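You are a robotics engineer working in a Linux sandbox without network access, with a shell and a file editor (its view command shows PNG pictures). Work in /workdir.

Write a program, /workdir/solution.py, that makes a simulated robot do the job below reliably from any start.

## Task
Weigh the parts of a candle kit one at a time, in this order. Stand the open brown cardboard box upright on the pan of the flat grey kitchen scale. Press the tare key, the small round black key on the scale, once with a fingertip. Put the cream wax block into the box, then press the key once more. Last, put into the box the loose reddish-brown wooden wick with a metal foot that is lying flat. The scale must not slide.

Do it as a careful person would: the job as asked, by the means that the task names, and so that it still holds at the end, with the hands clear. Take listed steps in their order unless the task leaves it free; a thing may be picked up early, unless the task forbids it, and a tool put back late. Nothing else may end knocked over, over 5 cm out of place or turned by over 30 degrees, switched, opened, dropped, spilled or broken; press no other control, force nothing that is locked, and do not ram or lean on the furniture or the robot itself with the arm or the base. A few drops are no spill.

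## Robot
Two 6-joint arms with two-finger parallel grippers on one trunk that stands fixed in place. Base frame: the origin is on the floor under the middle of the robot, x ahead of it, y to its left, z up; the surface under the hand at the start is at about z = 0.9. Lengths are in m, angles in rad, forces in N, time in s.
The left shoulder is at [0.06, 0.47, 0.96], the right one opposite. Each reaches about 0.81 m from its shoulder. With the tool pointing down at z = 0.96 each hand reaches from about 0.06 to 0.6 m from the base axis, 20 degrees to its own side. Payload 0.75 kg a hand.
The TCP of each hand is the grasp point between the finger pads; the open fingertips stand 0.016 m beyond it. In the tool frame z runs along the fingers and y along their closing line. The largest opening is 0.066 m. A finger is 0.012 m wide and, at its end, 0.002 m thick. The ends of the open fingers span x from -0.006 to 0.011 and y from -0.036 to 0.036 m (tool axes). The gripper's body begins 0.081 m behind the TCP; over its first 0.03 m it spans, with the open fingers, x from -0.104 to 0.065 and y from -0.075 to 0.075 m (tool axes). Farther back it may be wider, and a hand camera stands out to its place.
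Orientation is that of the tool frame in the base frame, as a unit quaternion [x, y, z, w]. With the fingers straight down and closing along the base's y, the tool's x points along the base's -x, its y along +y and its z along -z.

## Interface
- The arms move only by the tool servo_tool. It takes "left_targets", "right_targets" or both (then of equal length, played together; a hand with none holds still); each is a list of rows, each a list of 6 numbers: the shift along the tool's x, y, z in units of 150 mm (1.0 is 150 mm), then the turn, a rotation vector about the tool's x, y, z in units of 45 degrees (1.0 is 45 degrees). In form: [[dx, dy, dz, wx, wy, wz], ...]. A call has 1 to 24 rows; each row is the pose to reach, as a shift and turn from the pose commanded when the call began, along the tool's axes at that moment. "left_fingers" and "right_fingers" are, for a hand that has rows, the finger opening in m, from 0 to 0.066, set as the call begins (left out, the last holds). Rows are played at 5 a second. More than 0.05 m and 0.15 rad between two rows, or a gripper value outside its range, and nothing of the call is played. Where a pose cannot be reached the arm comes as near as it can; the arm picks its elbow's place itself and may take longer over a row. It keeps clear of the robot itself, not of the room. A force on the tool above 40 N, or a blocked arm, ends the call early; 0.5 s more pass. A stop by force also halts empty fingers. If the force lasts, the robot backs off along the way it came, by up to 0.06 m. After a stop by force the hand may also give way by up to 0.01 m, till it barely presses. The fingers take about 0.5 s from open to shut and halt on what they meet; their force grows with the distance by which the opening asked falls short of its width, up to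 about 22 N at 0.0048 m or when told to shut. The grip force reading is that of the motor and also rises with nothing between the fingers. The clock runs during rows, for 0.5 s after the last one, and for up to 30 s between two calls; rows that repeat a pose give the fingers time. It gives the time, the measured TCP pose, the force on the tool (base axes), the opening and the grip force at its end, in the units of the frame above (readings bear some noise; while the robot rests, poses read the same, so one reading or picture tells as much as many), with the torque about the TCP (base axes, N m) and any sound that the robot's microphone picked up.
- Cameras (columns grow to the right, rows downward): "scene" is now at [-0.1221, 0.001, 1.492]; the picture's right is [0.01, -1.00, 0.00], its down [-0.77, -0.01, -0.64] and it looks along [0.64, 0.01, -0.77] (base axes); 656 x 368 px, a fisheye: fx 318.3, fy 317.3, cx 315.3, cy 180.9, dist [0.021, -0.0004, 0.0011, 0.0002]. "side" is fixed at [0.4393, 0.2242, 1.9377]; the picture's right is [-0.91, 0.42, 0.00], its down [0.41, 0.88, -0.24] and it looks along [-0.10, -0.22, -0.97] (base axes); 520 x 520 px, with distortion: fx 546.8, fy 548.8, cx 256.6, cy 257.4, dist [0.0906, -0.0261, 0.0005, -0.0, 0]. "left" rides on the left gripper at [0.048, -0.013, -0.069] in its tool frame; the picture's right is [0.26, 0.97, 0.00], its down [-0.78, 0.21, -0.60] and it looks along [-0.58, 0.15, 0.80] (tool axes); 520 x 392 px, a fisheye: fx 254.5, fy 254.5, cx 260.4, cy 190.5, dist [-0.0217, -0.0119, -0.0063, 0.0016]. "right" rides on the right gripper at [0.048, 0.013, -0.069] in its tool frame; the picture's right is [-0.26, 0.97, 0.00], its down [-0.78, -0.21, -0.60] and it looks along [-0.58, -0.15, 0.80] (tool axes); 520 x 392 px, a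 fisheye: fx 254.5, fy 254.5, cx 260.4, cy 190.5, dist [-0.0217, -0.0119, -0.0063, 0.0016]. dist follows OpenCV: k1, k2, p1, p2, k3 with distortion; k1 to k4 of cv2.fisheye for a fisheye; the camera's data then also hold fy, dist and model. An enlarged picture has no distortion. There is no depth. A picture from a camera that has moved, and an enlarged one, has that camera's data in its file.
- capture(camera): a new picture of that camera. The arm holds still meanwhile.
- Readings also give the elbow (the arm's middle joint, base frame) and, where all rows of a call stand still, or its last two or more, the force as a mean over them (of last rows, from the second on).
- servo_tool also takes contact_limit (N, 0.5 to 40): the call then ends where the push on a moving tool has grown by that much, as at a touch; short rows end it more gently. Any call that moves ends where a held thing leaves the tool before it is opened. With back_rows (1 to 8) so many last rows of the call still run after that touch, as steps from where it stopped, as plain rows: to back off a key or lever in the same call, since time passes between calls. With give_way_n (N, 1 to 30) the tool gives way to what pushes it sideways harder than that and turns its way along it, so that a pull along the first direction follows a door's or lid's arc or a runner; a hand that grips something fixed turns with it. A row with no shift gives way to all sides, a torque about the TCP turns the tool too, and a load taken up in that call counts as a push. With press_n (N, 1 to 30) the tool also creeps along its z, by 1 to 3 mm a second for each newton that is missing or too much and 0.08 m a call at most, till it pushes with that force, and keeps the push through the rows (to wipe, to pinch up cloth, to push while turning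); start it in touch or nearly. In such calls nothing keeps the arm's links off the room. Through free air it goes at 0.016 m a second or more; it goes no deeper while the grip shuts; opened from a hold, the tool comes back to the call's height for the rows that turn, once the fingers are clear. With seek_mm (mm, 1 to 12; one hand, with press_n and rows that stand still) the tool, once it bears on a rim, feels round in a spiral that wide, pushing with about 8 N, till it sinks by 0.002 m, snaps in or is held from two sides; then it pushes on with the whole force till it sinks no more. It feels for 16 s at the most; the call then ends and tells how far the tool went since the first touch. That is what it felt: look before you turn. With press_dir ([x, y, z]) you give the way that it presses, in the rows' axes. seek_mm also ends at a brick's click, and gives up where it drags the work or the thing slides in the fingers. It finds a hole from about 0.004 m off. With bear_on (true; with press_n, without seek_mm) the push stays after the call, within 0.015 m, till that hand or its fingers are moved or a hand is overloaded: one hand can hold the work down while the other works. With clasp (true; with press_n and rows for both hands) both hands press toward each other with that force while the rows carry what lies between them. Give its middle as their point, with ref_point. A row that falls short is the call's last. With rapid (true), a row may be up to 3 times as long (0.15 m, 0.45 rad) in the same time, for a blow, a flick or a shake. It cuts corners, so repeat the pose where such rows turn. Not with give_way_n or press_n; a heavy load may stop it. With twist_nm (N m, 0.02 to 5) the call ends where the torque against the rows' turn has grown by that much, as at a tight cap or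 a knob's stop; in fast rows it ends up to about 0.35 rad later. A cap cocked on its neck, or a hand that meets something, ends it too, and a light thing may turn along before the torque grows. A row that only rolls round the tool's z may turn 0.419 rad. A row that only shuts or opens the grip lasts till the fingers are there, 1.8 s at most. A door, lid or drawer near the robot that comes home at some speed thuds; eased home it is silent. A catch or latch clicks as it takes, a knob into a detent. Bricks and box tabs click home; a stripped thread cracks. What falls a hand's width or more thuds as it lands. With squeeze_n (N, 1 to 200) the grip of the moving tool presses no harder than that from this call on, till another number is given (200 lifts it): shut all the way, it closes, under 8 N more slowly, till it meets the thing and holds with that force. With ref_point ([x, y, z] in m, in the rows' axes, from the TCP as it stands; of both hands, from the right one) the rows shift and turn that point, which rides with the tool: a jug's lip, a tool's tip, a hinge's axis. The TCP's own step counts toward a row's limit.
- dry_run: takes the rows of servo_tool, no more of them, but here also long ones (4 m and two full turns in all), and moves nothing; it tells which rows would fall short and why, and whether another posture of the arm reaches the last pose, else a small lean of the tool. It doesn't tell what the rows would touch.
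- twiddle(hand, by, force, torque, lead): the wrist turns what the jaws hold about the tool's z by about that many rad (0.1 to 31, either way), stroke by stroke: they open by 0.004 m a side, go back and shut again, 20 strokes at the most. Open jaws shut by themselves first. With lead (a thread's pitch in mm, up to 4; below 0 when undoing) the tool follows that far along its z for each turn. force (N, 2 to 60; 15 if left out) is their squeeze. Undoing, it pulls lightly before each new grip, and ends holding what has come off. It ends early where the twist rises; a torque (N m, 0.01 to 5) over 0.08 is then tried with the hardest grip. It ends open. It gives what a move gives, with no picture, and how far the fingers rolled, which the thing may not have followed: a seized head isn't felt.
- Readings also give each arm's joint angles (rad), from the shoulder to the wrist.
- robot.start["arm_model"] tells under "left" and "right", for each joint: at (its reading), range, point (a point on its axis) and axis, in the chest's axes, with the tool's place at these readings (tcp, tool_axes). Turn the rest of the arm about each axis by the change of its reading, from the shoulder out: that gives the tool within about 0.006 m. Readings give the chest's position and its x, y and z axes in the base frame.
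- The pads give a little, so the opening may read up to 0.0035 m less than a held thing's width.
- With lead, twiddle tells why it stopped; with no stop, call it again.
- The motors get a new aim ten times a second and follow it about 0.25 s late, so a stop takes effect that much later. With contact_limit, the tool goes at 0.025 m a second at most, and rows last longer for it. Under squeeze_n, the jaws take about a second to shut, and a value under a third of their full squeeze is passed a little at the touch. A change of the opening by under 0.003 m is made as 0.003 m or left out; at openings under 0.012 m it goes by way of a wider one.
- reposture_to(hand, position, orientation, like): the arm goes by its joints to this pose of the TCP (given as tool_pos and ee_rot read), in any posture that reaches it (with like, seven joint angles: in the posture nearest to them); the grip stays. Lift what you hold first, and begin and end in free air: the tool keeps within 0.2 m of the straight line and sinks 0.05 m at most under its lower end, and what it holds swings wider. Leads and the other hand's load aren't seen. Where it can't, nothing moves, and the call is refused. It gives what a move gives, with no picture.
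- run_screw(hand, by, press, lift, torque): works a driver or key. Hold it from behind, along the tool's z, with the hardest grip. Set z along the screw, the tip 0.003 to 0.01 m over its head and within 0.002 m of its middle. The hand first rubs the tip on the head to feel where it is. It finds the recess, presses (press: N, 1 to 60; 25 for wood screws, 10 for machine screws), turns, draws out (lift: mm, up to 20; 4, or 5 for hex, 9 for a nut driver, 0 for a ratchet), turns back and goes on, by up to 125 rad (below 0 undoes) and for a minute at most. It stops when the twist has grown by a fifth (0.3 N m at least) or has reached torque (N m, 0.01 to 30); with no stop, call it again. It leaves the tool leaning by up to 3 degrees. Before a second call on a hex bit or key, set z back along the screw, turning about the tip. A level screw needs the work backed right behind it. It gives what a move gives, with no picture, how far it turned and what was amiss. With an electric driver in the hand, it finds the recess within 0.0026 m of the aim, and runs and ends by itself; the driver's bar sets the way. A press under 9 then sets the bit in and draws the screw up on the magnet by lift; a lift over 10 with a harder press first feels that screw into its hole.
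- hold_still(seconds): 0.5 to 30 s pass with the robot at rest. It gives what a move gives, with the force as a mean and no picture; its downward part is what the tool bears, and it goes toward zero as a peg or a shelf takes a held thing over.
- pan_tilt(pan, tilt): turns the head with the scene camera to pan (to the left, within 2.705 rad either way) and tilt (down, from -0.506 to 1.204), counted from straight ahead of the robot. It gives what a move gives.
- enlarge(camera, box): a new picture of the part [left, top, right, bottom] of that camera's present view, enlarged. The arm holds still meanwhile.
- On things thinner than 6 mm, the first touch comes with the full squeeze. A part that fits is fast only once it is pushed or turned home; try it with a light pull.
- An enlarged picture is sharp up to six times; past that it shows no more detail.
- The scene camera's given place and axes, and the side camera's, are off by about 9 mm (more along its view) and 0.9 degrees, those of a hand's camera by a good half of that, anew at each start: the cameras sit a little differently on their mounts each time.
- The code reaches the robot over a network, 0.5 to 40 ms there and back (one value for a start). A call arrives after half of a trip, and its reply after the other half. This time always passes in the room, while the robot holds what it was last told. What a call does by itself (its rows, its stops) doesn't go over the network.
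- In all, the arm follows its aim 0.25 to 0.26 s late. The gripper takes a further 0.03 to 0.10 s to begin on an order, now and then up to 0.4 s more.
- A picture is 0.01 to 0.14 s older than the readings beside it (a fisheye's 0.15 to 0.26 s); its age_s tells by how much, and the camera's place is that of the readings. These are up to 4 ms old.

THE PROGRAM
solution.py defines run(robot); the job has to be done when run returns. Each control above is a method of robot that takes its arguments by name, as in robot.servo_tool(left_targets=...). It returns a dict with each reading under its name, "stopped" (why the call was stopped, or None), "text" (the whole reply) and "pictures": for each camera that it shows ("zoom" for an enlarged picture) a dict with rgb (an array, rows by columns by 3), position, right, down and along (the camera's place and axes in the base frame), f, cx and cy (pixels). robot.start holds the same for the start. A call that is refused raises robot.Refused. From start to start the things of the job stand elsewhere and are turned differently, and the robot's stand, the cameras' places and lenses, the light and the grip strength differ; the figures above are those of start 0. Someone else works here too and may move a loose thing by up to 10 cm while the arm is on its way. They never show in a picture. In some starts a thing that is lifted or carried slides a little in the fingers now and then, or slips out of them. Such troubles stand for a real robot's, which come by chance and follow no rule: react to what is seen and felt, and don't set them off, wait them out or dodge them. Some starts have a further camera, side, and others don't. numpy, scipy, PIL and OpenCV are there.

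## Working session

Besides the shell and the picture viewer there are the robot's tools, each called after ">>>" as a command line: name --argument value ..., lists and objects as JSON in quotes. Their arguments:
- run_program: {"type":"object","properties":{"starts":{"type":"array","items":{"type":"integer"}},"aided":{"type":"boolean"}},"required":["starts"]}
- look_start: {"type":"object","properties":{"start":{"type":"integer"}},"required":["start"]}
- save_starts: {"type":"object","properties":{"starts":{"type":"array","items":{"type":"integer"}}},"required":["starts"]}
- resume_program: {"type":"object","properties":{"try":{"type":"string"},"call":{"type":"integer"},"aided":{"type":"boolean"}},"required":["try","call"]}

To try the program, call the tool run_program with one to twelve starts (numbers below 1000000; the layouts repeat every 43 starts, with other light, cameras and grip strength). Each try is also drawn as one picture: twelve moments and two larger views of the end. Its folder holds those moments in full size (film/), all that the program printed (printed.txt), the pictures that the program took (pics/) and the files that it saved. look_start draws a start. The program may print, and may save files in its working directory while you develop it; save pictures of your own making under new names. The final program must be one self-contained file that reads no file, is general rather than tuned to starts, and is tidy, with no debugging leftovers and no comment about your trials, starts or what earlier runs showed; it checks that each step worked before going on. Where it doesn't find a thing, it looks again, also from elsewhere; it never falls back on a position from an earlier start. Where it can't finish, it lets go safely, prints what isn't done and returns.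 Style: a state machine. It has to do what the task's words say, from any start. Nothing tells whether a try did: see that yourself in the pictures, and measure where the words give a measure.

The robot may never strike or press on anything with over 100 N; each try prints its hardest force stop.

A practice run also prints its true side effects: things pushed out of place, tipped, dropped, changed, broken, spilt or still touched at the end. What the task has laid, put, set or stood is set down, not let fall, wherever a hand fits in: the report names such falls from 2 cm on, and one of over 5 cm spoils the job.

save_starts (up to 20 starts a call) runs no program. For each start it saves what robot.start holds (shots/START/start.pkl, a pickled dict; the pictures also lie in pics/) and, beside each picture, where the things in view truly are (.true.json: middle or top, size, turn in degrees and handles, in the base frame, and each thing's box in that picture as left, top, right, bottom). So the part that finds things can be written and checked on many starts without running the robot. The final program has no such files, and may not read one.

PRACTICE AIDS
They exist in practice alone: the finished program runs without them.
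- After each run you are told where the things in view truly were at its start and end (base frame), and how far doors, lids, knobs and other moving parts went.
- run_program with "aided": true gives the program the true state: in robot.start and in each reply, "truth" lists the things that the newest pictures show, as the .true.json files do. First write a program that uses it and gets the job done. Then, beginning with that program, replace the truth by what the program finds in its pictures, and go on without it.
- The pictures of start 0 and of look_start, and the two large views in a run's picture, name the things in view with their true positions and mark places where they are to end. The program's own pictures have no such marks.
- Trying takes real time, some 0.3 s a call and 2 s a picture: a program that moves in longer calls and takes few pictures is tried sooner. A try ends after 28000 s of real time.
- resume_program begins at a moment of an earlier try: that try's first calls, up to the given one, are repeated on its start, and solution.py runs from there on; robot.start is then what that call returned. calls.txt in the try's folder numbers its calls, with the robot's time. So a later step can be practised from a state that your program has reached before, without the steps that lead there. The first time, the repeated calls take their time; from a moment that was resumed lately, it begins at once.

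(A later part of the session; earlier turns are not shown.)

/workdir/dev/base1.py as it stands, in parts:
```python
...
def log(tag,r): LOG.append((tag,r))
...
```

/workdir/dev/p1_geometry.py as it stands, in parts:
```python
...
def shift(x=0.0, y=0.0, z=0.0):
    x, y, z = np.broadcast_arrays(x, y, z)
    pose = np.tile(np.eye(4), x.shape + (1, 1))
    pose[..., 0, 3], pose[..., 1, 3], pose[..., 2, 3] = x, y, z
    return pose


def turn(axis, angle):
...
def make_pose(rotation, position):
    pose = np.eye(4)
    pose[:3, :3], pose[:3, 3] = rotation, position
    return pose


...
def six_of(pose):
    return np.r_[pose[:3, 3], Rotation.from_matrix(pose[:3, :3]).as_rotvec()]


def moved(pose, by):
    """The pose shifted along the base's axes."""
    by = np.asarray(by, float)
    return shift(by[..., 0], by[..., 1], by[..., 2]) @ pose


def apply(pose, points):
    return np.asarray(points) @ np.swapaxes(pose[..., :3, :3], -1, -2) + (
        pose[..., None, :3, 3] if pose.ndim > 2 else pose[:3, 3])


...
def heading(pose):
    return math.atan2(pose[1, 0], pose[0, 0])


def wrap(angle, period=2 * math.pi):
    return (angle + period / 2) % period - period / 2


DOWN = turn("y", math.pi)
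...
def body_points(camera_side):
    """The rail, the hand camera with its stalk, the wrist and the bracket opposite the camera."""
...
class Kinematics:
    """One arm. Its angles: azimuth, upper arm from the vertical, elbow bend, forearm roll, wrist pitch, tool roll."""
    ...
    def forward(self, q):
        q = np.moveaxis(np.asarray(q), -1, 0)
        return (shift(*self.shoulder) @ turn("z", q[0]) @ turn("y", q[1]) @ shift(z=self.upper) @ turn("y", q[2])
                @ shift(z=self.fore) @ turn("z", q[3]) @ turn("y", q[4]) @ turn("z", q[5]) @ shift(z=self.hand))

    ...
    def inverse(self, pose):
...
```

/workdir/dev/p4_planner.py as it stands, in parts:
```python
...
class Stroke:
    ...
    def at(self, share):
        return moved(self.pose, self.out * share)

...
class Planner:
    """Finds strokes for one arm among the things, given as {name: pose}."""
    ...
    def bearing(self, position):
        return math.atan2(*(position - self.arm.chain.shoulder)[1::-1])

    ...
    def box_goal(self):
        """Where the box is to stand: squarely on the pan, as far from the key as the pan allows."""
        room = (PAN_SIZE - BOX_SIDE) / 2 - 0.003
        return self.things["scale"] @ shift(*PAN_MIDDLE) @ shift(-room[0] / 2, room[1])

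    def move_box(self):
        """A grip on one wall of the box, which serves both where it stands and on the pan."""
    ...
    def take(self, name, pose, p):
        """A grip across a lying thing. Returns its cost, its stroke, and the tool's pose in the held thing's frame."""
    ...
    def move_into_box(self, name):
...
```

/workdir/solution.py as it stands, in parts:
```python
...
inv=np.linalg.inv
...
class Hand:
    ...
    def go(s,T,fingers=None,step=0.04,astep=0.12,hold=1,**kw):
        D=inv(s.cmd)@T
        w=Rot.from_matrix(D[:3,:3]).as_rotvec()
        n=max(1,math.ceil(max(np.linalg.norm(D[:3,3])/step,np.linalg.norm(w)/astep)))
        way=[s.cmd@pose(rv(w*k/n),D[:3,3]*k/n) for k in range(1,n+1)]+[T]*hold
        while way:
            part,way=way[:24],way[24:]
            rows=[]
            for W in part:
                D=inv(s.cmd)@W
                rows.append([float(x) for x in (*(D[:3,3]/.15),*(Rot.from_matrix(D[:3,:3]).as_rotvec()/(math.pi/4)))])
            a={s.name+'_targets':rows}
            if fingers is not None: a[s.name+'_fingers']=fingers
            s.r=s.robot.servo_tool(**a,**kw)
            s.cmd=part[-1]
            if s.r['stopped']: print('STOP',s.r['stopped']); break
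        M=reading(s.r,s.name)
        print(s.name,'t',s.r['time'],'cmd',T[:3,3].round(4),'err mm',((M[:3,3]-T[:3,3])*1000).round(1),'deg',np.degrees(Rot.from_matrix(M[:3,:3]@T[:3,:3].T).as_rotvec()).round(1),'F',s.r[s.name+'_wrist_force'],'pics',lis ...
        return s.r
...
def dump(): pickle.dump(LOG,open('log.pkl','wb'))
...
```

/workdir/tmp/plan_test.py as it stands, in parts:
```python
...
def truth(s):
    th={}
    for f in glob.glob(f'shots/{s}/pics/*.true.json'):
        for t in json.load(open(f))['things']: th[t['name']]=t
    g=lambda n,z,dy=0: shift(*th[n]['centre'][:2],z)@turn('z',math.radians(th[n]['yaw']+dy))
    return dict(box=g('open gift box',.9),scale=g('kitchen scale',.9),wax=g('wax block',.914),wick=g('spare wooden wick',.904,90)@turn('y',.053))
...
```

```bash
cd /workdir && cat tmp/c.py tmp/d.py tmp/f.py m.py montage.py; ls runs runs/*; cat shots/0/pics/*scene*.true.json | head -120
```

```text
exec(open('dev/base0.py').read()); exec(open('dev/base1.py').read());exec(open('dev/vis0.py').read()); exec(open('dev/vis1.py').read())
import sys; sys.path.insert(0,'.')
from montage import mont
np.set_printoptions(precision=1,suppress=True,linewidth=200)
def hullfit(v,Tb):
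    m=((v.F['brown']>.08)&(v.F['brown']>-.22*v.F['dark'])).astype('u1'); n,lab=cv2.connectedComponents(m)
    best=None; c=v.project(apply(Tb,[[0,0,.05]]))[0]
    poly=np.zeros_like(m); V=apply(inv(v.T)@Tb,BOX); h=outline(V); P=np.concatenate([np.linspace(V[i],V[j],8) for i,j in zip(h,np.roll(h,-1))]); cv2.fillPoly(poly,[v.pix(P).astype('i4')],1)
    k=np.bincount(lab[(poly>0)&(m>0)],minlength=2).argmax()
    return k>0
res=[]
for run in sys.argv[1:]:
  L=pickle.load(open(f'runs/{run}/log.pkl','rb')); ims=[]
  th={t['name']:t for t in [r for t,r in L if t=='scene'][0]['truth']}
  Tb=flat(*th['open gift box']['centre'][:2],math.radians(th['open gift box']['yaw'])); Ts=flat(*th['kitchen scale']['centre'][:2],math.radians(th['kitchen scale']['yaw']))
  for t,r in L:
    if t in('move','step'): last=r
    if t not in('hand','zoom'): continue
    v=View(list(r['pictures'].values())[0]); feats(v)
    P=reading(last,last['hand']) if t=='hand' else v.T
    piv=pose(None,P[:3,3]); cam=lambda x: piv@delta(x)@inv(piv)@v.T
    x=np.zeros(6)
    for rng,parts in [(30,1),(20,1),(10,1),(10,3),(5,3),(3,3),(3,3)]:
        A,B,Rr=[],[],[];Q=[];cnt=[]
        for To,vs,f,thr in [(Tb,BOX,'brown',.04),(Ts,DISP,'green',.02),(Ts,KEY,'dark',.08)][:parts]:
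            e=edges(v,inv(cam(x))@To,vs,f,rng,thr,5 if f=='brown' else 3); cnt.append(len(e))
            for a,b,rr,q in e: A.append(apply(To,a));B.append(apply(To,b));Rr.append(rr);Q.append(q)
        A,B,Rr=map(np.array,(A,B,Rr))
        if len(A)<5: break
        def f(x):
            Ti=inv(cam(x)); return np.r_[np.sum(unit(np.cross(apply(Ti,A),apply(Ti,B)))*Rr,1)*v.f[0],x[:3]/.02,x[3:]/.1]
        s=least_squares(f,x,loss='cauchy',f_scale=max(.7,rng/5),x_scale=[.01]*3+[.05]*3); x=s.x
    if len(A)<5: continue
    sd=np.sqrt(np.diag(inv(s.jac.T@s.jac)))
    im=v.rgb[:,:,::-1].copy()
    for q in Q: cv2.circle(im,tuple(np.round(q).astype(int)),1,(0,255,0),-1)
    for p in v.project(apply(Tb,BOX)): cv2.circle(im,tuple(np.round(p).astype(int)),3,(0,0,255),-1)
    if t=='hand': ims.append(im)
    good=sd[3:].max()<.012 and np.median(abs(s.fun))<.4
    if good:
        az=last['qm'][0]; Rz=rz(-az)
        print(t,last['hand'][0],'q',np.round(np.degrees(last['qm'])).astype(int),'dp(rad,tan,z)',Rz@x[:3]*1000,'drot',np.degrees(Rz@x[3:]),'sd',sd[:3].max().round(4),np.degrees(sd[3:].max()).round(1),cnt,np.median(abs(s.fun)).round(2))
        res.append((run,t,last['hand'],last['qm'],P,x,sd,last['qm']-last['qcmd']))
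  cv2.imwrite(f'tmp/m_{run}.png',mont(ims[::3],5,.7))
pickle.dump(res,open('tmp/err.pkl','wb'))
exec(open('dev/base0.py').read()); exec(open('dev/base1.py').read());exec(open('dev/vis0.py').read()); exec(open('dev/vis1.py').read())
np.set_printoptions(precision=1,suppress=True,linewidth=200)
res=pickle.load(open('tmp/err.pkl','rb')); st=pickle.load(open('shots/0/start.pkl','rb'))
def lg(T): return np.r_[T[:3,3],Rot.from_matrix(T[:3,:3]).as_rotvec()]
for run in sorted({r[0] for r in res}):
  for h in('left','right'):
    D=[r for r in res if r[0]==run and r[1]=='hand' and r[2]==h]; K=Kin(st,h); cam=pose(None,[.048,-.013 if h=='left' else .013,-.069])
    def model(p,q,mode):
        T0=K.fk(q); piv=pose(None,T0[:3,3])
        if mode=='joint': T=K.fk(q+p[:6])
        if mode=='joint+base': T=pose(None,K.S)@delta(p[12:18])@pose(None,-K.S)@K.fk(q+p[:6])
        if mode=='world': T=piv@delta(p[:6])@inv(piv)@T0
        if mode=='joint+tool': T=K.fk(q+p[:6])@delta(p[12:18])
        return lg(inv(piv)@T@cam@delta(p[6:12])@inv(cam)@inv(T0)@piv)
    for mode in('joint','joint+base','world'):
        f=lambda p: np.r_[np.concatenate([(model(p,r[3],mode)-r[5])/np.hypot(r[6],[.0005]*3+[.002]*3) for r in D]),p[:6]/.06,p[6:9]/.004,p[9:12]/.006,p[12:15]/.005,p[15:]/.02]
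        s=least_squares(f,np.zeros(18),x_scale=.01); E=np.array([model(s.x,r[3],mode)-r[5] for r in D])
        print(run,h,mode.ljust(10),'rms mm',E[:,:3].std(0)*1000,'deg',np.degrees(E[:,3:].std(0)),'off',np.degrees(s.x[:6]),'mount',s.x[6:9]*1000,np.degrees(s.x[9:12]),'base',s.x[12:15]*1000,np.degrees(s.x[15:]))
exec(open('dev/base0.py').read()); exec(open('dev/base1.py').read());exec(open('dev/vis0.py').read()); exec(open('dev/vis1.py').read())
import sys; sys.path.insert(0,'.')
from montage import mont
np.set_printoptions(precision=2,suppress=True,linewidth=200)
def finger(p,w,sg):
    xa,xb,t,xa2,xb2,yi,yo=p/1000
    return np.array([[x,sg*(w/2+y),.016] for x in(xa,xb) for y in(0,t)]+[[x,sg*(w/2+y),-.015] for x in(xa2,xb2) for y in(yi,yo)])
def fedges(v,Tco,verts,rng):
    V=apply(Tco,verts); h=outline(V); out=[]; mid=V.mean(0)
    for i,j in zip(h,np.roll(h,-1)):
        if i>3 and j>3: continue
        n=max(1,int(np.linalg.norm(np.diff(v.pix(V[[i,j]]),axis=0))/4)); t=((np.arange(n)+.5)/n)[:,None]
        X=V[i]*(1-t)+V[j]*t; N=unit(np.cross(V[i],V[j]))
        if N@mid>0: N=-N
        p=v.pix(X); d=unit(v.pix(X+1e-4*(V[j]-V[i]))-p); nn=np.stack([d[:,1],-d[:,0]],1); nn*=np.sign(np.sum(nn*(v.pix(X+1e-4*N)-p),1))[:,None]
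        s=np.arange(-rng-3,rng+3.1,.5); Q=p[:,None]+nn[:,None]*s[:,None]
        prof=map_coordinates(v.F['dark'],[Q[...,1],Q[...,0]],order=1,cval=np.nan)
        g=np.nan_to_num(prof[:,:-6]-prof[:,6:]); k=np.clip(g.argmax(1),3,g.shape[1]-4); a=np.arange(n); y0,y1,y2=g[a,k-2],g[a,k],g[a,k+2]
        off=np.clip((y0-y2)/(2*(y0-2*y1+y2)-1e-9),-1,1); ok=(y1>.2)&(k==g.argmax(1))&(prof[a,np.maximum(k-3,0)]>-.4)
        q=p+nn*(s[k+3]+off)[:,None]
        for r,qq in zip(v.rays(q[ok]),q[ok]): out.append((i,j,r,qq))
    return out
S=[]
for s in range(0,60):
    d=pickle.load(open(f'shots/{s}/start.pkl','rb'))
    for h in('left','right'):
        v=View(d['pictures'][h]); feats(v); S.append([v,inv(reading(d,h))@v.T,[(v,d[h+'_grip_width'])],np.zeros(6),h])
for run in('005_start2','005_start6','005_start36'):
    L=pickle.load(open(f'runs/{run}/log.pkl','rb')); got=[]
    for t,r in L:
        if t=='move': last=r
        if t=='fingz' and last['hand']=='right':
            v=View(r['pictures']['zoom']); v.F={'dark':cv2.GaussianBlur(-v.rgb.mean(2).astype('f4')/210,(0,0),.8)}; got.append((v,last['right_grip_width'])); M=inv(reading(last,'right'))@v.T
    S.append([v,M,got[:2],np.zeros(6),'right']); print([g[1] for g in got])
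p=np.array([-2,7,1,-14,13,2.8,15.])
def resid(p,M,x,E):
    Ti=inv(M@delta(x)); out=[]
    for f,w,sg,I,J,R in E:
        V=apply(Ti,finger(p,w,sg)); out.append(np.sum(unit(np.cross(V[I],V[J]))*R,1)*f)
    return np.concatenate(out)
for rng in(25,12,6,3,3,3):
    H=np.diag(1/np.array([1,1,.5,2,2,1,2.])**2); g=-H@(p-np.array([-2,7,1,-14,13,2.8,15.])); keep=[]
    for s in S:
        v,M,vs,x,h=s; E=[]; Q=[]
        for v,w in vs:
            for sg in(-1,1):
                e=fedges(v,inv(M@delta(x)),finger(p,w,sg),rng*v.f[0]/254)
                if len(e)>8: E.append((v.f[0],w,sg,*map(np.array,list(zip(*e))[:3]))); Q+=[a[3] for a in e] if v is vs[-1][0] else []
        if len(E)<2: continue
        pr=np.array([.004]*3+[.006]*3)
        sol=least_squares(lambda x:np.r_[resid(p,M,x,E),x/pr],x,loss='cauchy',f_scale=max(.7,rng/5),x_scale=pr); s[3]=x=sol.x
        r=resid(p,M,x,E); 
        if np.median(abs(r))>max(.6,rng/6): continue
        keep.append((s,Q,np.median(abs(r))))
        W=1/(1+(r/max(.7,rng/5))**2)
        Jp=np.stack([(resid(p+.01*e,M,x,E)-r)/.01 for e in np.eye(7)],1); Jx=np.stack([(resid(p,M,x+1e-5*e,E)-r)/1e-5 for e in np.eye(6)],1)
        A=Jx.T@(W[:,None]*Jx)+np.diag(1/pr**2); B=Jx.T@(W[:,None]*Jp); bx=-Jx.T@(W*r)-x/pr**2
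        H+=Jp.T@(W[:,None]*Jp)-B.T@inv(A)@B; g+=-Jp.T@(W*r)-B.T@inv(A)@bx
    p=p+np.linalg.solve(H,g); X=np.array([k[0][3] for k in keep])
    print(rng,len(keep),p,'mean',X.mean(0)*1000,'sd',X.std(0)*1000,np.median([k[2] for k in keep]))
for s in S[-3:]: print(s[3]*1000, s[1][:3,:3]@s[3][:3]*1000)
ims=[]
for s,Q,m in keep[:3]+keep[-3:]:
    v,w=s[2][-1]; im=v.rgb[:,:,::-1].copy()
    for q in Q: cv2.circle(im,tuple(np.round(q).astype(int)),1,(0,255,0),-1)
    for sg in(-1,1):
        for q in v.pix(apply(inv(s[1]@delta(s[3])),finger(p,w,sg))): cv2.circle(im,tuple(np.round(q).astype(int)),2,(0,0,255),-1)
    ims.append(im)
cv2.imwrite('tmp/m.png',mont(ims,3))
import sys,cv2
from montage import mont
cols=int(sys.argv[1]); sc=float(sys.argv[2])
ims=[]
for f in sys.argv[3:]:
    i=cv2.imread(f); cv2.putText(i,f.split('/')[-1][:-4],(5,20),0,0.6,(0,200,255),2); ims.append(i)
cv2.imwrite('tmp/m.png',mont(ims,cols,sc))
import sys,pickle,numpy as np,cv2
def mont(ims,cols,scale=1):
    h=max(i.shape[0] for i in ims); w=max(i.shape[1] for i in ims)
    rows=(len(ims)+cols-1)//cols
    M=np.zeros((rows*h,cols*w,3),np.uint8)
    for k,i in enumerate(ims):
        M[k//cols*h:k//cols*h+i.shape[0],k%cols*w:k%cols*w+i.shape[1]]=i
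    if scale!=1: M=cv2.resize(M,None,fx=scale,fy=scale,interpolation=cv2.INTER_AREA)
    return M
if __name__=='__main__':
    cam=sys.argv[1]; ss=[int(a) for a in sys.argv[2:]]
    ims=[]
    for s in ss:
        d=pickle.load(open(f'shots/{s}/start.pkl','rb'))
        i=d['pictures'][cam]['rgb'][:,:,::-1].copy()
        cv2.putText(i,str(s),(5,25),0,0.8,(0,255,255),2)
        ims.append(i)
    cv2.imwrite('tmp/m.png',mont(ims,3))
runs:
004_start0
005_start2
005_start36
005_start6

runs/004_start0:
calls.txt
film
film.png
log.pkl
pics
printed.txt
solution.py

runs/005_start2:
calls.txt
film
film.png
log.pkl
pics
printed.txt
solution.py

runs/005_start36:
calls.txt
film
film.png
log.pkl
pics
printed.txt
solution.py

runs/005_start6:
calls.txt
film
film.png
log.pkl
pics
printed.txt
solution.py
{"time_s": 0.0, "things": [{"name": "open gift box", "centre": [0.44, 0.272, 0.945], "size": [0.125, 0.125, 0.09], "yaw": -117.0, "tilt": 0, "foot_top_z": [0.9, 0.99], "box": [173, 116, 248, 184]}, {"name": "kitchen scale pan", "top": [0.538, -0.023, 0.918], "size": [0.146, 0.14], "yaw": -82.0}, {"name": "kitchen scale tare button", "centre": [0.443, -0.093, 0.919], "handles": [[0.443, -0.093, 0.921]], "moves": "slides", "axis": [0.0, 0.0, -1.0], "now": -0.0, "shut_open": [0.0, 0.002]}, {"name": "wax block", "centre": [0.612, -0.212, 0.914], "size": [0.07, 0.05, 0.028], "yaw": -26.0, "tilt": 0, "foot_top_z": [0.9, 0.928], "box": [377, 104, 401, 129]}, {"name": "spare wooden wick", "centre": [0.444, -0.2, 0.904], "size": [0.019, 0.015, 0.127], "yaw": -90.0, "tilt": 93, "foot_top_z": [0.893, 0.915], "box": [388, 143, 401, 178]}, {"name": "kitchen scale", "centre": [0.52, -0.026, 0.909], "size": [0.17, 0.22, 0.018], "yaw": -82.0, "tilt": 0, "foot_top_z": [0.9, 0.918], "box": [293, 108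, 365, 168]}, {"name": "thank-you card", "centre": [0.555, -0.475, 0.9], "size": [0.1, 0.065, 0.0], "yaw": -96.0, "tilt": 0, "foot_top_z": [0.9, 0.9], "box": [457, 127, 490, 145]}, {"name": "ink pad", "centre": [0.549, -0.345, 0.907], "size": [0.11, 0.072, 0.014], "yaw": -90.0, "tilt": 0, "foot_top_z": [0.9, 0.914], "box": [415, 122, 456, 144]}, {"name": "mould drawer", "centre": [0.453, -0.46, 0.775], "handles": [[0.236, -0.46, 0.79]], "moves": "slides", "axis": [-1.0, 0.0, 0.0], "now": 0.0, "shut_open": [0.0, 0.36], "box": [379, 227, 559, 254]}, {"name": "ink pad lid", "centre": [0.622, -0.345, 0.903], "handles": [[0.658, -0.345, 0.907]], "moves": "turns", "axis": [0.0, 1.0, 0.0], "pivot": [0.586, -0.345, 0.912], "now": 180.0, "shut_open": [0.0, 180.0], "box": [410, 108, 450, 127]}, {"name": "small flat lid mould", "centre": [0.623, -0.63, 0.905], "size": [0.097, 0.097, 0.011], "yaw": -90.0, "tilt": 0, "foot_top_z": [0.9, 0.911], "box": [492, 113, 520, 135]}, {"name": "wick drawer", "centre": [0.453, 0.12, 0.775], "handles": [[0.236, 0.12, 0.79]], "moves": "slides", "axis": [-1.0, 0.0, 0.0], "now": 0.0, "shut_open": [0.0, 0.36], "box": [166, 232, 382, 252]}]}
```

View /workdir/start0/pics/000_scene.png

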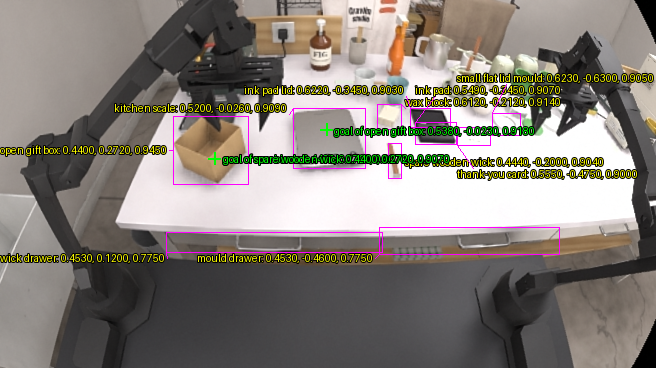

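```bash
cd /workdir && python3 - <<'E'
import pickle,numpy as np
st=pickle.load(open('shots/0/start.pkl','rb'))
print([k for k in st]); print(st['arm_model']['right']['range'], st['arm_model']['right']['at']); print({k:(v if k!='rgb' else 0) for k,v in st['pictures']['right'].items()})
L=pickle.load(open('runs/005_start2/log.pkl','rb'))
r=[r for t,r in L if t=='move'][3]; print(r['text']); print([k for k in r])
r=[r for t,r in L if t=='zoom'][0]; print(r['text'][:600]); print({k:(v if k!='rgb' else 0) for k,v in r['pictures']['zoom'].items()})
E
cat > tmp/lay.py <<'E'
exec(open('tmp/plan_test.py').read().split("if __name__")[0])
for s in range(43):
    th=truth(s); o=f'{s:2d}'
    pan=th['scale']@shift(*PAN_MIDDLE)
    for n,T in (('box',th['box']),('pan',pan),('wax',th['wax']),('wick',th['wick'])):
        p=T[:2,3]; dl,dr=norm(p-[.06,.47]),norm(p-[.06,-.47])
        o+=f' | {n} {p[0]:.2f} {p[1]:5.2f} {math.degrees(heading(T)):4.0f}'
        if n in('box','pan'): o+=f' L{dl:.2f}'
        o+=f' R{dr:.2f}'
        if n=='wax': o+=f' phi{math.degrees(wrap(heading(T)-math.atan2(p[1]+.47,p[0]-.06),math.pi)):4.0f}'
    print(o)
E
python3 tmp/lay.py
```

```text
['stopped', 'text', 'time', 'left_tool_pos', 'left_ee_rot', 'left_wrist_force', 'left_ft_torque', 'left_grip_width', 'left_gripper_force', 'left_joint angles', 'left_elbow', 'right_tool_pos', 'right_ee_rot', 'right_wrist_force', 'right_ft_torque', 'right_grip_width', 'right_gripper_force', 'right_joint angles', 'right_elbow', 'chest position', 'chest axes', 'head pan, tilt', 'pictures', 'arm_model']
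[[-3.05433, 3.05433], [-1.81514, 1.22173], [0.0, 0.0], [0.03491, 3.10669], [-3.05433, 3.05433], [-1.8326, 2.19911], [-3.05433, 3.05433]] [0.0, -0.33528, 0.0, 1.58406, 0.00035, 1.90154, 0.00227]
{'position': array([ 0.2536, -0.458 ,  1.2273]), 'right': array([ 0.2589,  0.9659, -0.0028]), 'down': array([ 0.7798, -0.2073,  0.5907]), 'along': array([ 0.57  , -0.1551, -0.8068]), 'f': 254.5, 'cx': 260.4, 'cy': 190.5, 'fy': 254.5, 'dist': array([-0.0217, -0.0119, -0.0063,  0.0016]), 'model': 'fisheye', 'age_s': 0.238, 'rgb': 0}
time: 13.1
left_tool_pos: [0.4123, 0.1684, 1.1082]
left_ee_rot: [0.284, 0.957, -0.026, 0.049]
left_wrist_force: [-16.3, 14.9, -14.1]
left_mean force: [-15.43, 14.48, -13.43]
left_ft_torque: [-0.37, -0.25, -0.02]
left_grip_width: 0.0661
left_gripper_force: 0.1
left_joint angles: [0.703, 0.33, 0.0, 0.963, 0.009, 1.74, 0.127]
left_elbow: [0.177, 0.3711, 1.225]
right_tool_pos: [0.2712, -0.4731, 1.1678]
right_ee_rot: [0.002, 1.0, 0.008, -0.005]
right_wrist_force: [6.1, 0.8, 5.8]
right_mean force: [6.04, 1.12, 5.99]
right_ft_torque: [-0.07, 0.4, -0.08]
right_grip_width: 0.0661
right_gripper_force: 0.0
right_joint angles: [-0.03, -0.414, 0.0, 1.614, 0.016, 1.953, -0.021]
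right_elbow: [-0.0059, -0.4679, 1.2591]
left joints allow a turn about the tool's z of: [3.142, -2.793]
chest position: [0.0, -0.0001, 0.9598]
chest axes: [[1.0, 0.0, 0.0], [0.0, 1.0, 0.0], [0.0, 0.0, 1.0]]
head pan, tilt: [0.002, 0.799]
['stopped', 'text', 'time', 'left_tool_pos', 'left_ee_rot', 'left_wrist_force', 'left_mean force', 'left_ft_torque', 'left_grip_width', 'left_gripper_force', 'left_joint angles', 'left_elbow', 'right_tool_pos', 'right_ee_rot', 'right_wrist_force', 'right_mean force', 'right_ft_torque', 'right_grip_width', 'right_gripper_force', 'right_joint angles', 'right_elbow', "left joints allow a turn about the tool's z of", 'chest position', 'chest axes', 'head pan, tilt', 'truth', 'pictures', 'qcmd', 'hand', 'qm']
1.91 times; it has an f, cx and cy of its own
{'position': array([-1.1750e-01,  1.0000e-04,  1.4987e+00]), 'right': array([ 0.0014, -1.    ,  0.    ]), 'down': array([-0.7172, -0.001 , -0.6968]), 'along': array([ 0.6968,  0.001 , -0.7172]), 'f': 608.2, 'cx': 303.9, 'cy': 340.9, 'age_s': 0.191, 'rgb': 0}
 0 | box 0.44  0.27 -117 L0.43 R0.83 | pan 0.54 -0.02  -82 L0.69 R0.65 | wax 0.61 -0.21  -26 R0.61 phi -51 | wick 0.44 -0.20    0 R0.47
 1 | box 0.45  0.26  140 L0.44 R0.83 | pan 0.41  0.00  -75 L0.58 R0.59 | wax 0.59 -0.19   12 R0.60 phi -16 | wick 0.44 -0.20    0 R0.47
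 2 | box 0.38  0.18 -158 L0.43 R0.73 | pan 0.45 -0.02   96 L0.63 R0.60 | wax 0.57 -0.21 -114 R0.57 phi  39 | wick 0.44 -0.20    0 R0.47
 3 | box 0.33  0.15   72 L0.42 R0.67 | pan 0.64 -0.04  -99 L0.77 R0.72 | wax 0.61 -0.23   98 R0.60 phi  74 | wick 0.44 -0.25    0 R0.44
 4 | box 0.38  0.23  123 L0.40 R0.77 | pan 0.49  0.03  -96 L0.62 R0.66 | wax 0.61 -0.18 -123 R0.62 phi  29 | wick 0.44 -0.15    0 R0.50
 5 | box 0.52  0.19 -100 L0.53 R0.80 | pan 0.51  0.02  -90 L0.63 R0.66 | wax 0.44 -0.23 -125 R0.45 phi  23 | wick 0.44 -0.15    0 R0.50
 6 | box 0.35  0.11   97 L0.46 R0.65 | pan 0.38 -0.09  105 L0.65 R0.49 | wax 0.57 -0.27  -87 R0.54 phi  72 | wick 0.44 -0.30    0 R0.42
 7 | box 0.36  0.02   35 L0.54 R0.57 | pan 0.50 -0.25   92 L0.84 R0.49 | wax 0.57 -0.41 -145 R0.52 phi  28 | wick 0.44 -0.40    0 R0.39
 8 | box 0.49  0.19  176 L0.51 R0.79 | pan 0.57 -0.01  -91 L0.70 R0.69 | wax 0.63 -0.15  -24 R0.65 phi -53 | wick 0.49 -0.15    0 R0.54
 9 | box 0.51  0.27  159 L0.49 R0.86 | pan 0.42  0.01   80 L0.58 R0.60 | wax 0.63 -0.17 -166 R0.65 phi -14 | wick 0.49 -0.20    0 R0.51
10 | box 0.48  0.26 -157 L0.47 R0.85 | pan 0.50 -0.05   89 L0.68 R0.61 | wax 0.67 -0.22 -107 R0.66 phi  51 | wick 0.54 -0.20    0 R0.55
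11 | box 0.54  0.16  -82 L0.57 R0.79 | pan 0.45 -0.07  -86 L0.67 R0.56 | wax 0.62 -0.19  106 R0.63 phi  79 | wick 0.44 -0.20    0 R0.47
12 | box 0.49  0.24  -21 L0.49 R0.83 | pan 0.55  0.02 -106 L0.67 R0.69 | wax 0.71 -0.18 -145 R0.71 phi  11 | wick 0.54 -0.20    0 R0.55
13 | box 0.47  0.25  -92 L0.47 R0.83 | pan 0.46 -0.03   -6 L0.64 R0.60 | wax 0.61 -0.17  143 R0.63 phi -65 | wick 0.44 -0.20    0 R0.47
14 | box 0.41  0.22   47 L0.43 R0.77 | pan 0.56 -0.08  -90 L0.74 R0.63 | wax 0.67 -0.26  140 R0.65 phi -59 | wick 0.49 -0.25    0 R0.49
15 | box 0.44  0.28  123 L0.42 R0.84 | pan 0.35  0.05   70 L0.51 R0.60 | wax 0.46 -0.19  166 R0.49 phi -49 | wick 0.44 -0.10    0 R0.53
16 | box 0.41  0.28 -166 L0.39 R0.83 | pan 0.44  0.06 -176 L0.56 R0.65 | wax 0.58 -0.18  -38 R0.60 phi -67 | wick 0.44 -0.20    0 R0.47
17 | box 0.37  0.23   11 L0.39 R0.77 | pan 0.60  0.02  161 L0.71 R0.73 | wax 0.58 -0.22  176 R0.57 phi -30 | wick 0.44 -0.20    0 R0.47
18 | box 0.41  0.28  -30 L0.40 R0.83 | pan 0.47 -0.03  -84 L0.64 R0.60 | wax 0.60 -0.20 -161 R0.60 phi  -7 | wick 0.44 -0.20    0 R0.47
19 | box 0.46  0.15  119 L0.52 R0.74 | pan 0.46 -0.08  -74 L0.68 R0.56 | wax 0.70 -0.22   -8 R0.69 phi -29 | wick 0.49 -0.25    0 R0.49
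20 | box 0.45 -0.04  -34 L0.65 R0.58 | pan 0.63 -0.24   -7 L0.91 R0.61 | wax 0.51 -0.52  -97 R0.46 phi  90 | wick 0.49 -0.45    0 R0.43
21 | box 0.40  0.16 -163 L0.46 R0.71 | pan 0.42 -0.15   77 L0.72 R0.48 | wax 0.66 -0.23  163 R0.64 phi -39 | wick 0.44 -0.30    0 R0.42
22 | box 0.42  0.24  -42 L0.43 R0.80 | pan 0.53 -0.05 -113 L0.70 R0.63 | wax 0.59 -0.23   81 R0.58 phi  57 | wick 0.44 -0.20    0 R0.47
23 | box 0.41  0.21   77 L0.43 R0.76 | pan 0.62  0.06  107 L0.69 R0.77 | wax 0.66 -0.18   95 R0.67 phi  69 | wick 0.49 -0.15    0 R0.54
24 | box 0.42  0.23  -36 L0.43 R0.79 | pan 0.51  0.02  -90 L0.63 R0.66 | wax 0.59 -0.15  148 R0.62 phi -63 | wick 0.44 -0.15    0 R0.50
25 | box 0.48  0.24  122 L0.48 R0.83 | pan 0.47  0.02  -82 L0.61 R0.64 | wax 0.50 -0.21 -156 R0.51 phi  -7 | wick 0.49 -0.15    0 R0.54
26 | box 0.38  0.12  -73 L0.47 R0.67 | pan 0.57 -0.08  -83 L0.75 R0.64 | wax 0.65 -0.27  -61 R0.62 phi -80 | wick 0.49 -0.25    0 R0.49
27 | box 0.44  0.22 -173 L0.45 R0.79 | pan 0.38 -0.02   87 L0.58 R0.56 | wax 0.60 -0.19  -66 R0.60 phi  86 | wick 0.44 -0.20    0 R0.47
28 | box 0.40  0.28  -94 L0.39 R0.82 | pan 0.43 -0.02  -93 L0.61 R0.59 | wax 0.46 -0.28  153 R0.44 phi -52 | wick 0.44 -0.20    0 R0.47
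29 | box 0.37  0.19  -21 L0.41 R0.73 | pan 0.48 -0.03  -86 L0.65 R0.61 | wax 0.68 -0.25   97 R0.66 phi  77 | wick 0.49 -0.20    0 R0.51
30 | box 0.43  0.17 -108 L0.48 R0.73 | pan 0.57 -0.06  -89 L0.74 R0.65 | wax 0.61 -0.20  158 R0.62 phi -48 | wick 0.44 -0.20    0 R0.47
31 | box 0.40  0.14   -3 L0.47 R0.70 | pan 0.51 -0.08  -90 L0.71 R0.59 | wax 0.57 -0.27  113 R0.55 phi -89 | wick 0.44 -0.25    0 R0.44
32 | box 0.41  0.29 -150 L0.40 R0.84 | pan 0.49  0.02    0 L0.62 R0.65 | wax 0.59 -0.21 -125 R0.59 phi  29 | wick 0.44 -0.20    0 R0.47
33 | box 0.34  0.16  -95 L0.42 R0.69 | pan 0.52 -0.09  -91 L0.73 R0.60 | wax 0.57 -0.28  -84 R0.55 phi  75 | wick 0.44 -0.25    0 R0.44
34 | box 0.49  0.25   10 L0.48 R0.84 | pan 0.46  0.05   94 L0.58 R0.66 | wax 0.58 -0.10 -165 R0.64 phi -21 | wick 0.44 -0.10    0 R0.53
35 | box 0.48  0.28  -47 L0.46 R0.86 | pan 0.47  0.07   87 L0.57 R0.68 | wax 0.64 -0.19  109 R0.65 phi  83 | wick 0.49 -0.15    0 R0.54
36 | box 0.32  0.10   -4 L0.46 R0.62 | pan 0.46 -0.07  -89 L0.67 R0.56 | wax 0.57 -0.27  -48 R0.55 phi -69 | wick 0.44 -0.25    0 R0.44
37 | box 0.47  0.24  -80 L0.47 R0.82 | pan 0.51 -0.01  -95 L0.66 R0.65 | wax 0.71 -0.23  -86 R0.69 phi  74 | wick 0.54 -0.20    0 R0.55
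38 | box 0.41  0.12  124 L0.50 R0.68 | pan 0.40 -0.11  -83 L0.67 R0.50 | wax 0.57 -0.29    4 R0.54 phi -15 | wick 0.44 -0.25    0 R0.44
39 | box 0.40  0.28  -80 L0.39 R0.82 | pan 0.46  0.06   84 L0.58 R0.66 | wax 0.47 -0.18   90 R0.50 phi  54 | wick 0.44 -0.10    0 R0.53
40 | box 0.47  0.24  -80 L0.47 R0.82 | pan 0.55 -0.00   89 L0.68 R0.68 | wax 0.63 -0.18 -147 R0.64 phi   6 | wick 0.49 -0.20    0 R0.51
41 | box 0.54  0.24  -81 L0.53 R0.86 | pan 0.59 -0.04  -94 L0.74 R0.69 | wax 0.67 -0.21 -114 R0.66 phi  43 | wick 0.54 -0.20    0 R0.55
42 | box 0.44  0.25   25 L0.44 R0.81 | pan 0.48 -0.03   77 L0.65 R0.61 | wax 0.51 -0.28   -7 R0.49 phi -30 | wick 0.49 -0.20    0 R0.51
```

```bash
cd /workdir && cat > dev/x_drv.py <<'E'
import pickle
LOG=[]
class XArm:
    def __init__(s,robot,side):
        st=robot.start; s.robot=robot; s.side=side; s.chain=Kinematics(st,side); s.body=body_points(-1 if side=='left' else 1)
        p=st['pictures'][side]; T=s.read(st); s.camera=inv(T)@make_pose(np.column_stack([p['right'],p['down'],p['along']]),p['position'])
        s.q=s.chain.inverse(T); s.aim=s.q.copy()
        s.up=np.array([-2,-8,-5,-3,-3,-3])/1000; s.down=np.array([3.5,26,9,3,5,4])/1000
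    def read(s,r): return make_pose(Rotation.from_quat(r[s.side+'_ee_rot']).as_matrix(),r[s.side+'_tool_pos'])
    def angles_for(s,T): return s.chain.inverse(T)
    def spare_reach(s,T): return s.chain.spare_reach(T)
    def forearm_clearance(s,T,box): return np.ones(T.shape[:-2])
    def sync(s,q):
        T=s.chain.forward(q)
        r=s.robot.reposture_to(hand=s.side,position=T[:3,3].tolist(),orientation=Rotation.from_matrix(T[:3,:3]).as_quat().tolist())
        s.aim=q.copy(); s.q=s.chain.inverse(s.read(r)); print('sync',r['time'],((s.q-q)*1000).round(1),r['stopped'],r['text'][:100].replace('\n',' | '))
    def play(s,aims,fingers=None,**kw):
        while len(aims):
            part,aims=aims[:24],aims[24:]; base=inv(s.chain.forward(s.aim))
            rows=[(six_of(base@s.chain.forward(a))/np.r_[[.15]*3,[math.pi/4]*3]).tolist() for a in part]
            a={s.side+'_targets':rows}
            if fingers is not None: a[s.side+'_fingers']=fingers
            s.r=s.robot.servo_tool(**a,**kw); s.aim=part[-1].copy(); s.q=s.chain.inverse(s.read(s.r))
            if s.r['stopped']: print('STOP',s.r['stopped'])
    def go(s,q,fingers=None):
        d=q-s.q; way=np.where(abs(d)>5e-4,np.sign(d),0); lag=np.where(way>0,s.up,np.where(way<0,s.down,s.q-s.aim)); end=q-lag; n=1
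        while True:
            A=np.linspace(s.aim,end,n+1); P=s.chain.forward(A); D=inv(P[:-1])@P[1:]
            if norm(D[:,:3,3],axis=1).max()<.04 and Rotation.from_matrix(D[:,:3,:3]).magnitude().max()<.14: break
            n+=1
        s.play(list(A[1:])+[end]*2+[q-(s.up+s.down)/2],fingers)
        LOG.append(('move',dict(side=s.side,q=s.q.copy(),goal=q.copy(),d=d,lag=s.q-end,width=s.r[s.side+'_grip_width'])))
def keep(tag,r,**kw):
    p=dict(list(r['pictures'].values())[0]); p['rgb']=cv2.imencode('.png',p['rgb'])[1]
    LOG.append((tag,dict(pic=p,truth=r.get('truth'),**kw)))
def true_things(T):
    th={t['name']:t for t in T}
    g=lambda n,z,dy=0: shift(*th[n]['centre'][:2],z)@turn('z',math.radians(th[n]['yaw']+dy))
    return dict(box=g('open gift box',.9),scale=g('kitchen scale',.9),wax=g('wax block',.914),wick=g('spare wooden wick',.904,90)@turn('y',.053))
E
cat > dev/x_data.py <<'E'
def around(pic,point,half):
    T=make_pose(np.column_stack([pic['right'],pic['down'],pic['along']]),pic['position']); X=apply(inv(T),point); r=math.hypot(X[0],X[1]); t=math.atan2(r,X[2]); t*=1+pic['dist'][0]*t*t
    u,v=pic['cx']+pic['f']*t*X[0]/r,pic['cy']+pic['f']*t*X[1]/r
    return [int(u-half),int(v-half),int(u+half),int(v+half)]
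def run(robot):
    A={h:XArm(robot,h) for h in('left','right')}; LOG.append(('start',{k:v for k,v in robot.start.items() if k!='pictures'}))
    park={h:a.chain.inverse(shift(.25,.47 if h=='left' else -.52,1.2)@DOWN) for h,a in A.items()}
    for h,a in A.items():
        a.go(park[h]); a.sync(park[h]); keep('park',robot.capture(camera=h),side=h,q=a.q,width=a.r[h+'_grip_width'])
    robot.pan_tilt(pan=-0.08,tilt=0.72)
    r=robot.capture(camera='scene'); keep('scene',r); th=true_things(r['truth']); pic=r['pictures']['scene']
    for b in([150,100,330,280],[300,100,480,280]): keep('wide',robot.enlarge(camera='scene',box=b))
    for n,half in(('scale',56),('box',56),('wax',45),('wick',45)): keep('zoom',robot.enlarge(camera='scene',box=around(pic,th[n][:3,3]+[0,0,.04*(n=='box')],half)),name=n)
    for n in('box','wax','wick'):
        hs=[h for h in A if n=='box' or h=='right']
        t2=dict(th,box=Planner(A['left'],th).box_goal())
        p=min([Planner(A[h],th).move_box() if n=='box' else Planner(A[h],t2).move_into_box(n) for h in hs],key=lambda p:p.cost); a=p.arm
        for up in(.09,.04):
            T=moved(p.take.at(1),[0,0,up-.03]); b=Planner(a,th).bearing(T[:3,3])
            while a.spare_reach(T)<.012: T=moved(T,[-.005*math.cos(b),-.005*math.sin(b),0])
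            q=np.clip(a.angles_for(T),a.chain.LOW,a.chain.HIGH)
            if up>.05: v=q.copy(); v[1]-=.3; a.go(v,fingers={'box':.04,'wax':.066,'wick':.036}[n])
            a.go(q); keep('hand',robot.capture(camera=a.side),side=a.side,q=a.q,name=n,width=a.r[a.side+'_grip_width'])
        a.go(v)
        if n=='box': a.go(park[a.side])
    pickle.dump(LOG,open('log.pkl','wb'))
E
cat dev/p1_geometry.py dev/p4_planner.py dev/x_drv.py dev/x_data.py > solution.py
```

```text
(no output)
```

>>> run_program --starts '[43,44]' --aided true

```text
start 43: the program ran to its end; ended at 48 s after 33 calls; force stops 0; side effects: none; picture: runs/006_start43/film.png
truly, at the start (base frame, m): open gift box middle [0.44, 0.272, 0.945], turned -117.0 degrees; kitchen scale pan top [0.538, -0.023, 0.918], turned -82.0 degrees; kitchen scale tare button middle [0.443, -0.093, 0.919], slid to -0.0 (shut 0.0, open 0.002); wax block middle [0.612, -0.212, 0.914], turned -26.0 degrees; spare wooden wick middle [0.444, -0.2, 0.904], turned -90.0 degrees; kitchen scale middle [0.52, -0.026, 0.909], turned -82.0 degrees; wax tap middle [0.67, 0.307, 1.118], turned to 0.0 degrees (shut 0.0, open 90.0); wick drawer middle [0.453, 0.12, 0.775], slid to 0.0 (shut 0.0, open 0.36); melter heat dial middle [0.712, 0.266, 1.015], turned to 0.0 degrees (shut 0.0, open 180.0)
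truly, at the end (base frame, m): open gift box middle [0.44, 0.272, 0.945], turned -117.0 degrees; kitchen scale pan top [0.538, -0.023, 0.918], turned -82.0 degrees; kitchen scale tare button middle [0.443, -0.093, 0.919], slid to -0.0 (shut 0.0, open 0.002); wax block middle [0.612, -0.212, 0.914], turned -26.0 degrees; spare wooden wick middle [0.444, -0.2, 0.904], turned -90.0 degrees; kitchen scale middle [0.52, -0.026, 0.909], turned -82.0 degrees; ink pad middle [0.549, -0.345, 0.907], turned -90.0 degrees; ink pad lid middle [0.622, -0.345, 0.903], turned to 180.0 degrees (shut 0.0, open 180.0); mixing cup middle [0.71, -0.25, 0.938], turned -90.0 degrees; thank-you card middle [0.555, -0.475, 0.9], turned -96.0 degrees; mixing cup middle [0.75, -0.15, 0.938], turned -90.0 degrees
truly, parts that move: kitchen scale tare button slides from 0 (shut) to 2 (open) mm: -0 at the start, -0 to -0 on the way, -0 at the end; wax tap turns from 0 (shut) to 90 (open) degrees: 0 at the start, 0 to 0 on the way, 0 at the end; wick drawer slides from 0 (shut) to 360 (open) mm: 0 at the start, 0 to 0 on the way, 0 at the end; melter heat dial turns from 0 (shut) to 180 (open) degrees: 0 at the start, 0 to 0 on the way, 0 at the end; melter switch turns from 0 (shut) to 50 (open) degrees: -0 at the start, -0 to -0 on the way, -0 at the end; ink pad lid turns from 0 (shut) to 180 (open) degrees: 180 at the start, 180 to 180 on the way, 180 at the end; small spray bottle trigger turns from 0 (shut) to 20 (open) degrees: -0 at the start, -0 to -0 on the way, -0 at the end; mould drawer slides from 0 (shut) to 360 (open) mm: 0 at the start, 0 to 0 on the way, 0 at the end
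sync 3.9 [-0.5 -2.9 -0.2 -0.   3.1  1.5] None time: 3.9 | left_tool_pos: [0.2487, 0.4699, 1.2006] | left_ee_rot: [0.001, 1.0, 0.0, 0.0] | left_wrist_for
sync 8.8 [-2.4 -3.2  5.8 -0.  -2.6 -2.4] None time: 8.8 | left_tool_pos: [0.2491, 0.47, 1.1999] | left_ee_rot: [0.001, 1.0, 0.0, -0.001] | left_wrist_fo

start 44: the program ran to its end; ended at 56 s after 35 calls; force stops 0; side effects: none; picture: runs/006_start44/film.png
truly, at the start (base frame, m): open gift box middle [0.45, 0.257, 0.945], turned 140.0 degrees; kitchen scale pan top [0.406, 0.003, 0.918], turned -75.0 degrees; kitchen scale tare button middle [0.32, -0.077, 0.919], slid to -0.0 (shut 0.0, open 0.002); wax block middle [0.593, -0.187, 0.914], turned 12.0 degrees; spare wooden wick middle [0.444, -0.2, 0.904], turned -90.0 degrees; kitchen scale middle [0.389, -0.002, 0.909], turned -75.0 degrees; thank-you card middle [0.555, -0.475, 0.9], turned -96.0 degrees; ink pad middle [0.549, -0.345, 0.907], turned -90.0 degrees; mould drawer middle [0.453, -0.46, 0.775], slid to 0.0 (shut 0.0, open 0.36); ink pad lid middle [0.622, -0.345, 0.903], turned to 180.0 degrees (shut 0.0, open 180.0); small flat lid mould middle [0.623, -0.63, 0.905], turned -90.0 degrees
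truly, at the end (base frame, m): open gift box middle [0.441, 0.33, 0.945], turned 140.0 degrees; kitchen scale pan top [0.406, 0.003, 0.918], turned -75.0 degrees; kitchen scale tare button middle [0.32, -0.077, 0.919], slid to -0.0 (shut 0.0, open 0.002); wax block middle [0.593, -0.187, 0.914], turned 12.0 degrees; spare wooden wick middle [0.444, -0.2, 0.904], turned -90.0 degrees; kitchen scale middle [0.389, -0.002, 0.909], turned -75.0 degrees; ink pad middle [0.549, -0.345, 0.907], turned -90.0 degrees; ink pad lid middle [0.622, -0.345, 0.903], turned to 180.0 degrees (shut 0.0, open 180.0); thank-you card middle [0.555, -0.475, 0.9], turned -96.0 degrees; mixing cup middle [0.71, -0.25, 0.938], turned -90.0 degrees; mixing cup middle [0.75, -0.15, 0.938], turned -90.0 degrees
truly, parts that move: kitchen scale tare button slides from 0 (shut) to 2 (open) mm: -0 at the start, -0 to -0 on the way, -0 at the end; mould drawer slides from 0 (shut) to 360 (open) mm: 0 at the start, 0 to 0 on the way, 0 at the end; ink pad lid turns from 0 (shut) to 180 (open) degrees: 180 at the start, 180 to 180 on the way, 180 at the end; wax tap turns from 0 (shut) to 90 (open) degrees: 0 at the start, 0 to 0 on the way, 0 at the end; melter switch turns from 0 (shut) to 50 (open) degrees: -0 at the start, -0 to -0 on the way, -0 at the end; melter heat dial turns from 0 (shut) to 180 (open) degrees: 0 at the start, 0 to 0 on the way, 0 at the end; wick drawer slides from 0 (shut) to 360 (open) mm: 0 at the start, 0 to 0 on the way, 0 at the end; small spray bottle trigger turns from 0 (shut) to 20 (open) degrees: -0 at the start, -0 to -0 on the way, -0 at the end
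sync 4.4 [ 4.2 -3.8  4.6 -2.3 -0.8  7.1] None time: 4.4 | left_tool_pos: [0.249, 0.4704, 1.1995] | left_ee_rot: [0.002, 1.0, -0.001, 0.0] | left_wrist_f
sync 6.9 [ 0.5 -5.4 -0.1  0.1 -2.7  0.5] None time: 6.9 | left_tool_pos: [0.2492, 0.4703, 1.1994] | left_ee_rot: [0.002, 1.0, -0.001, 0.0] | left_wrist_
```

```bash
cd /workdir && ls runs/006_start44/pics | grep png | tr '\n' ' '; du -sh runs/006_start44; python3 m.py 4 0.62 $(ls runs/006_start44/pics/*.png | grep -v '/000_')
```

```text
000_left.png 000_right.png 000_scene.png 000_side.png 003_left.png 007_right.png 009_scene.png 010_zoom.png 011_zoom.png 012_zoom.png 013_zoom.png 014_zoom.png 015_zoom.png 019_left.png 021_left.png 029_right.png 032_right.png 038_right.png 040_right.png 18M	runs/006_start44
```

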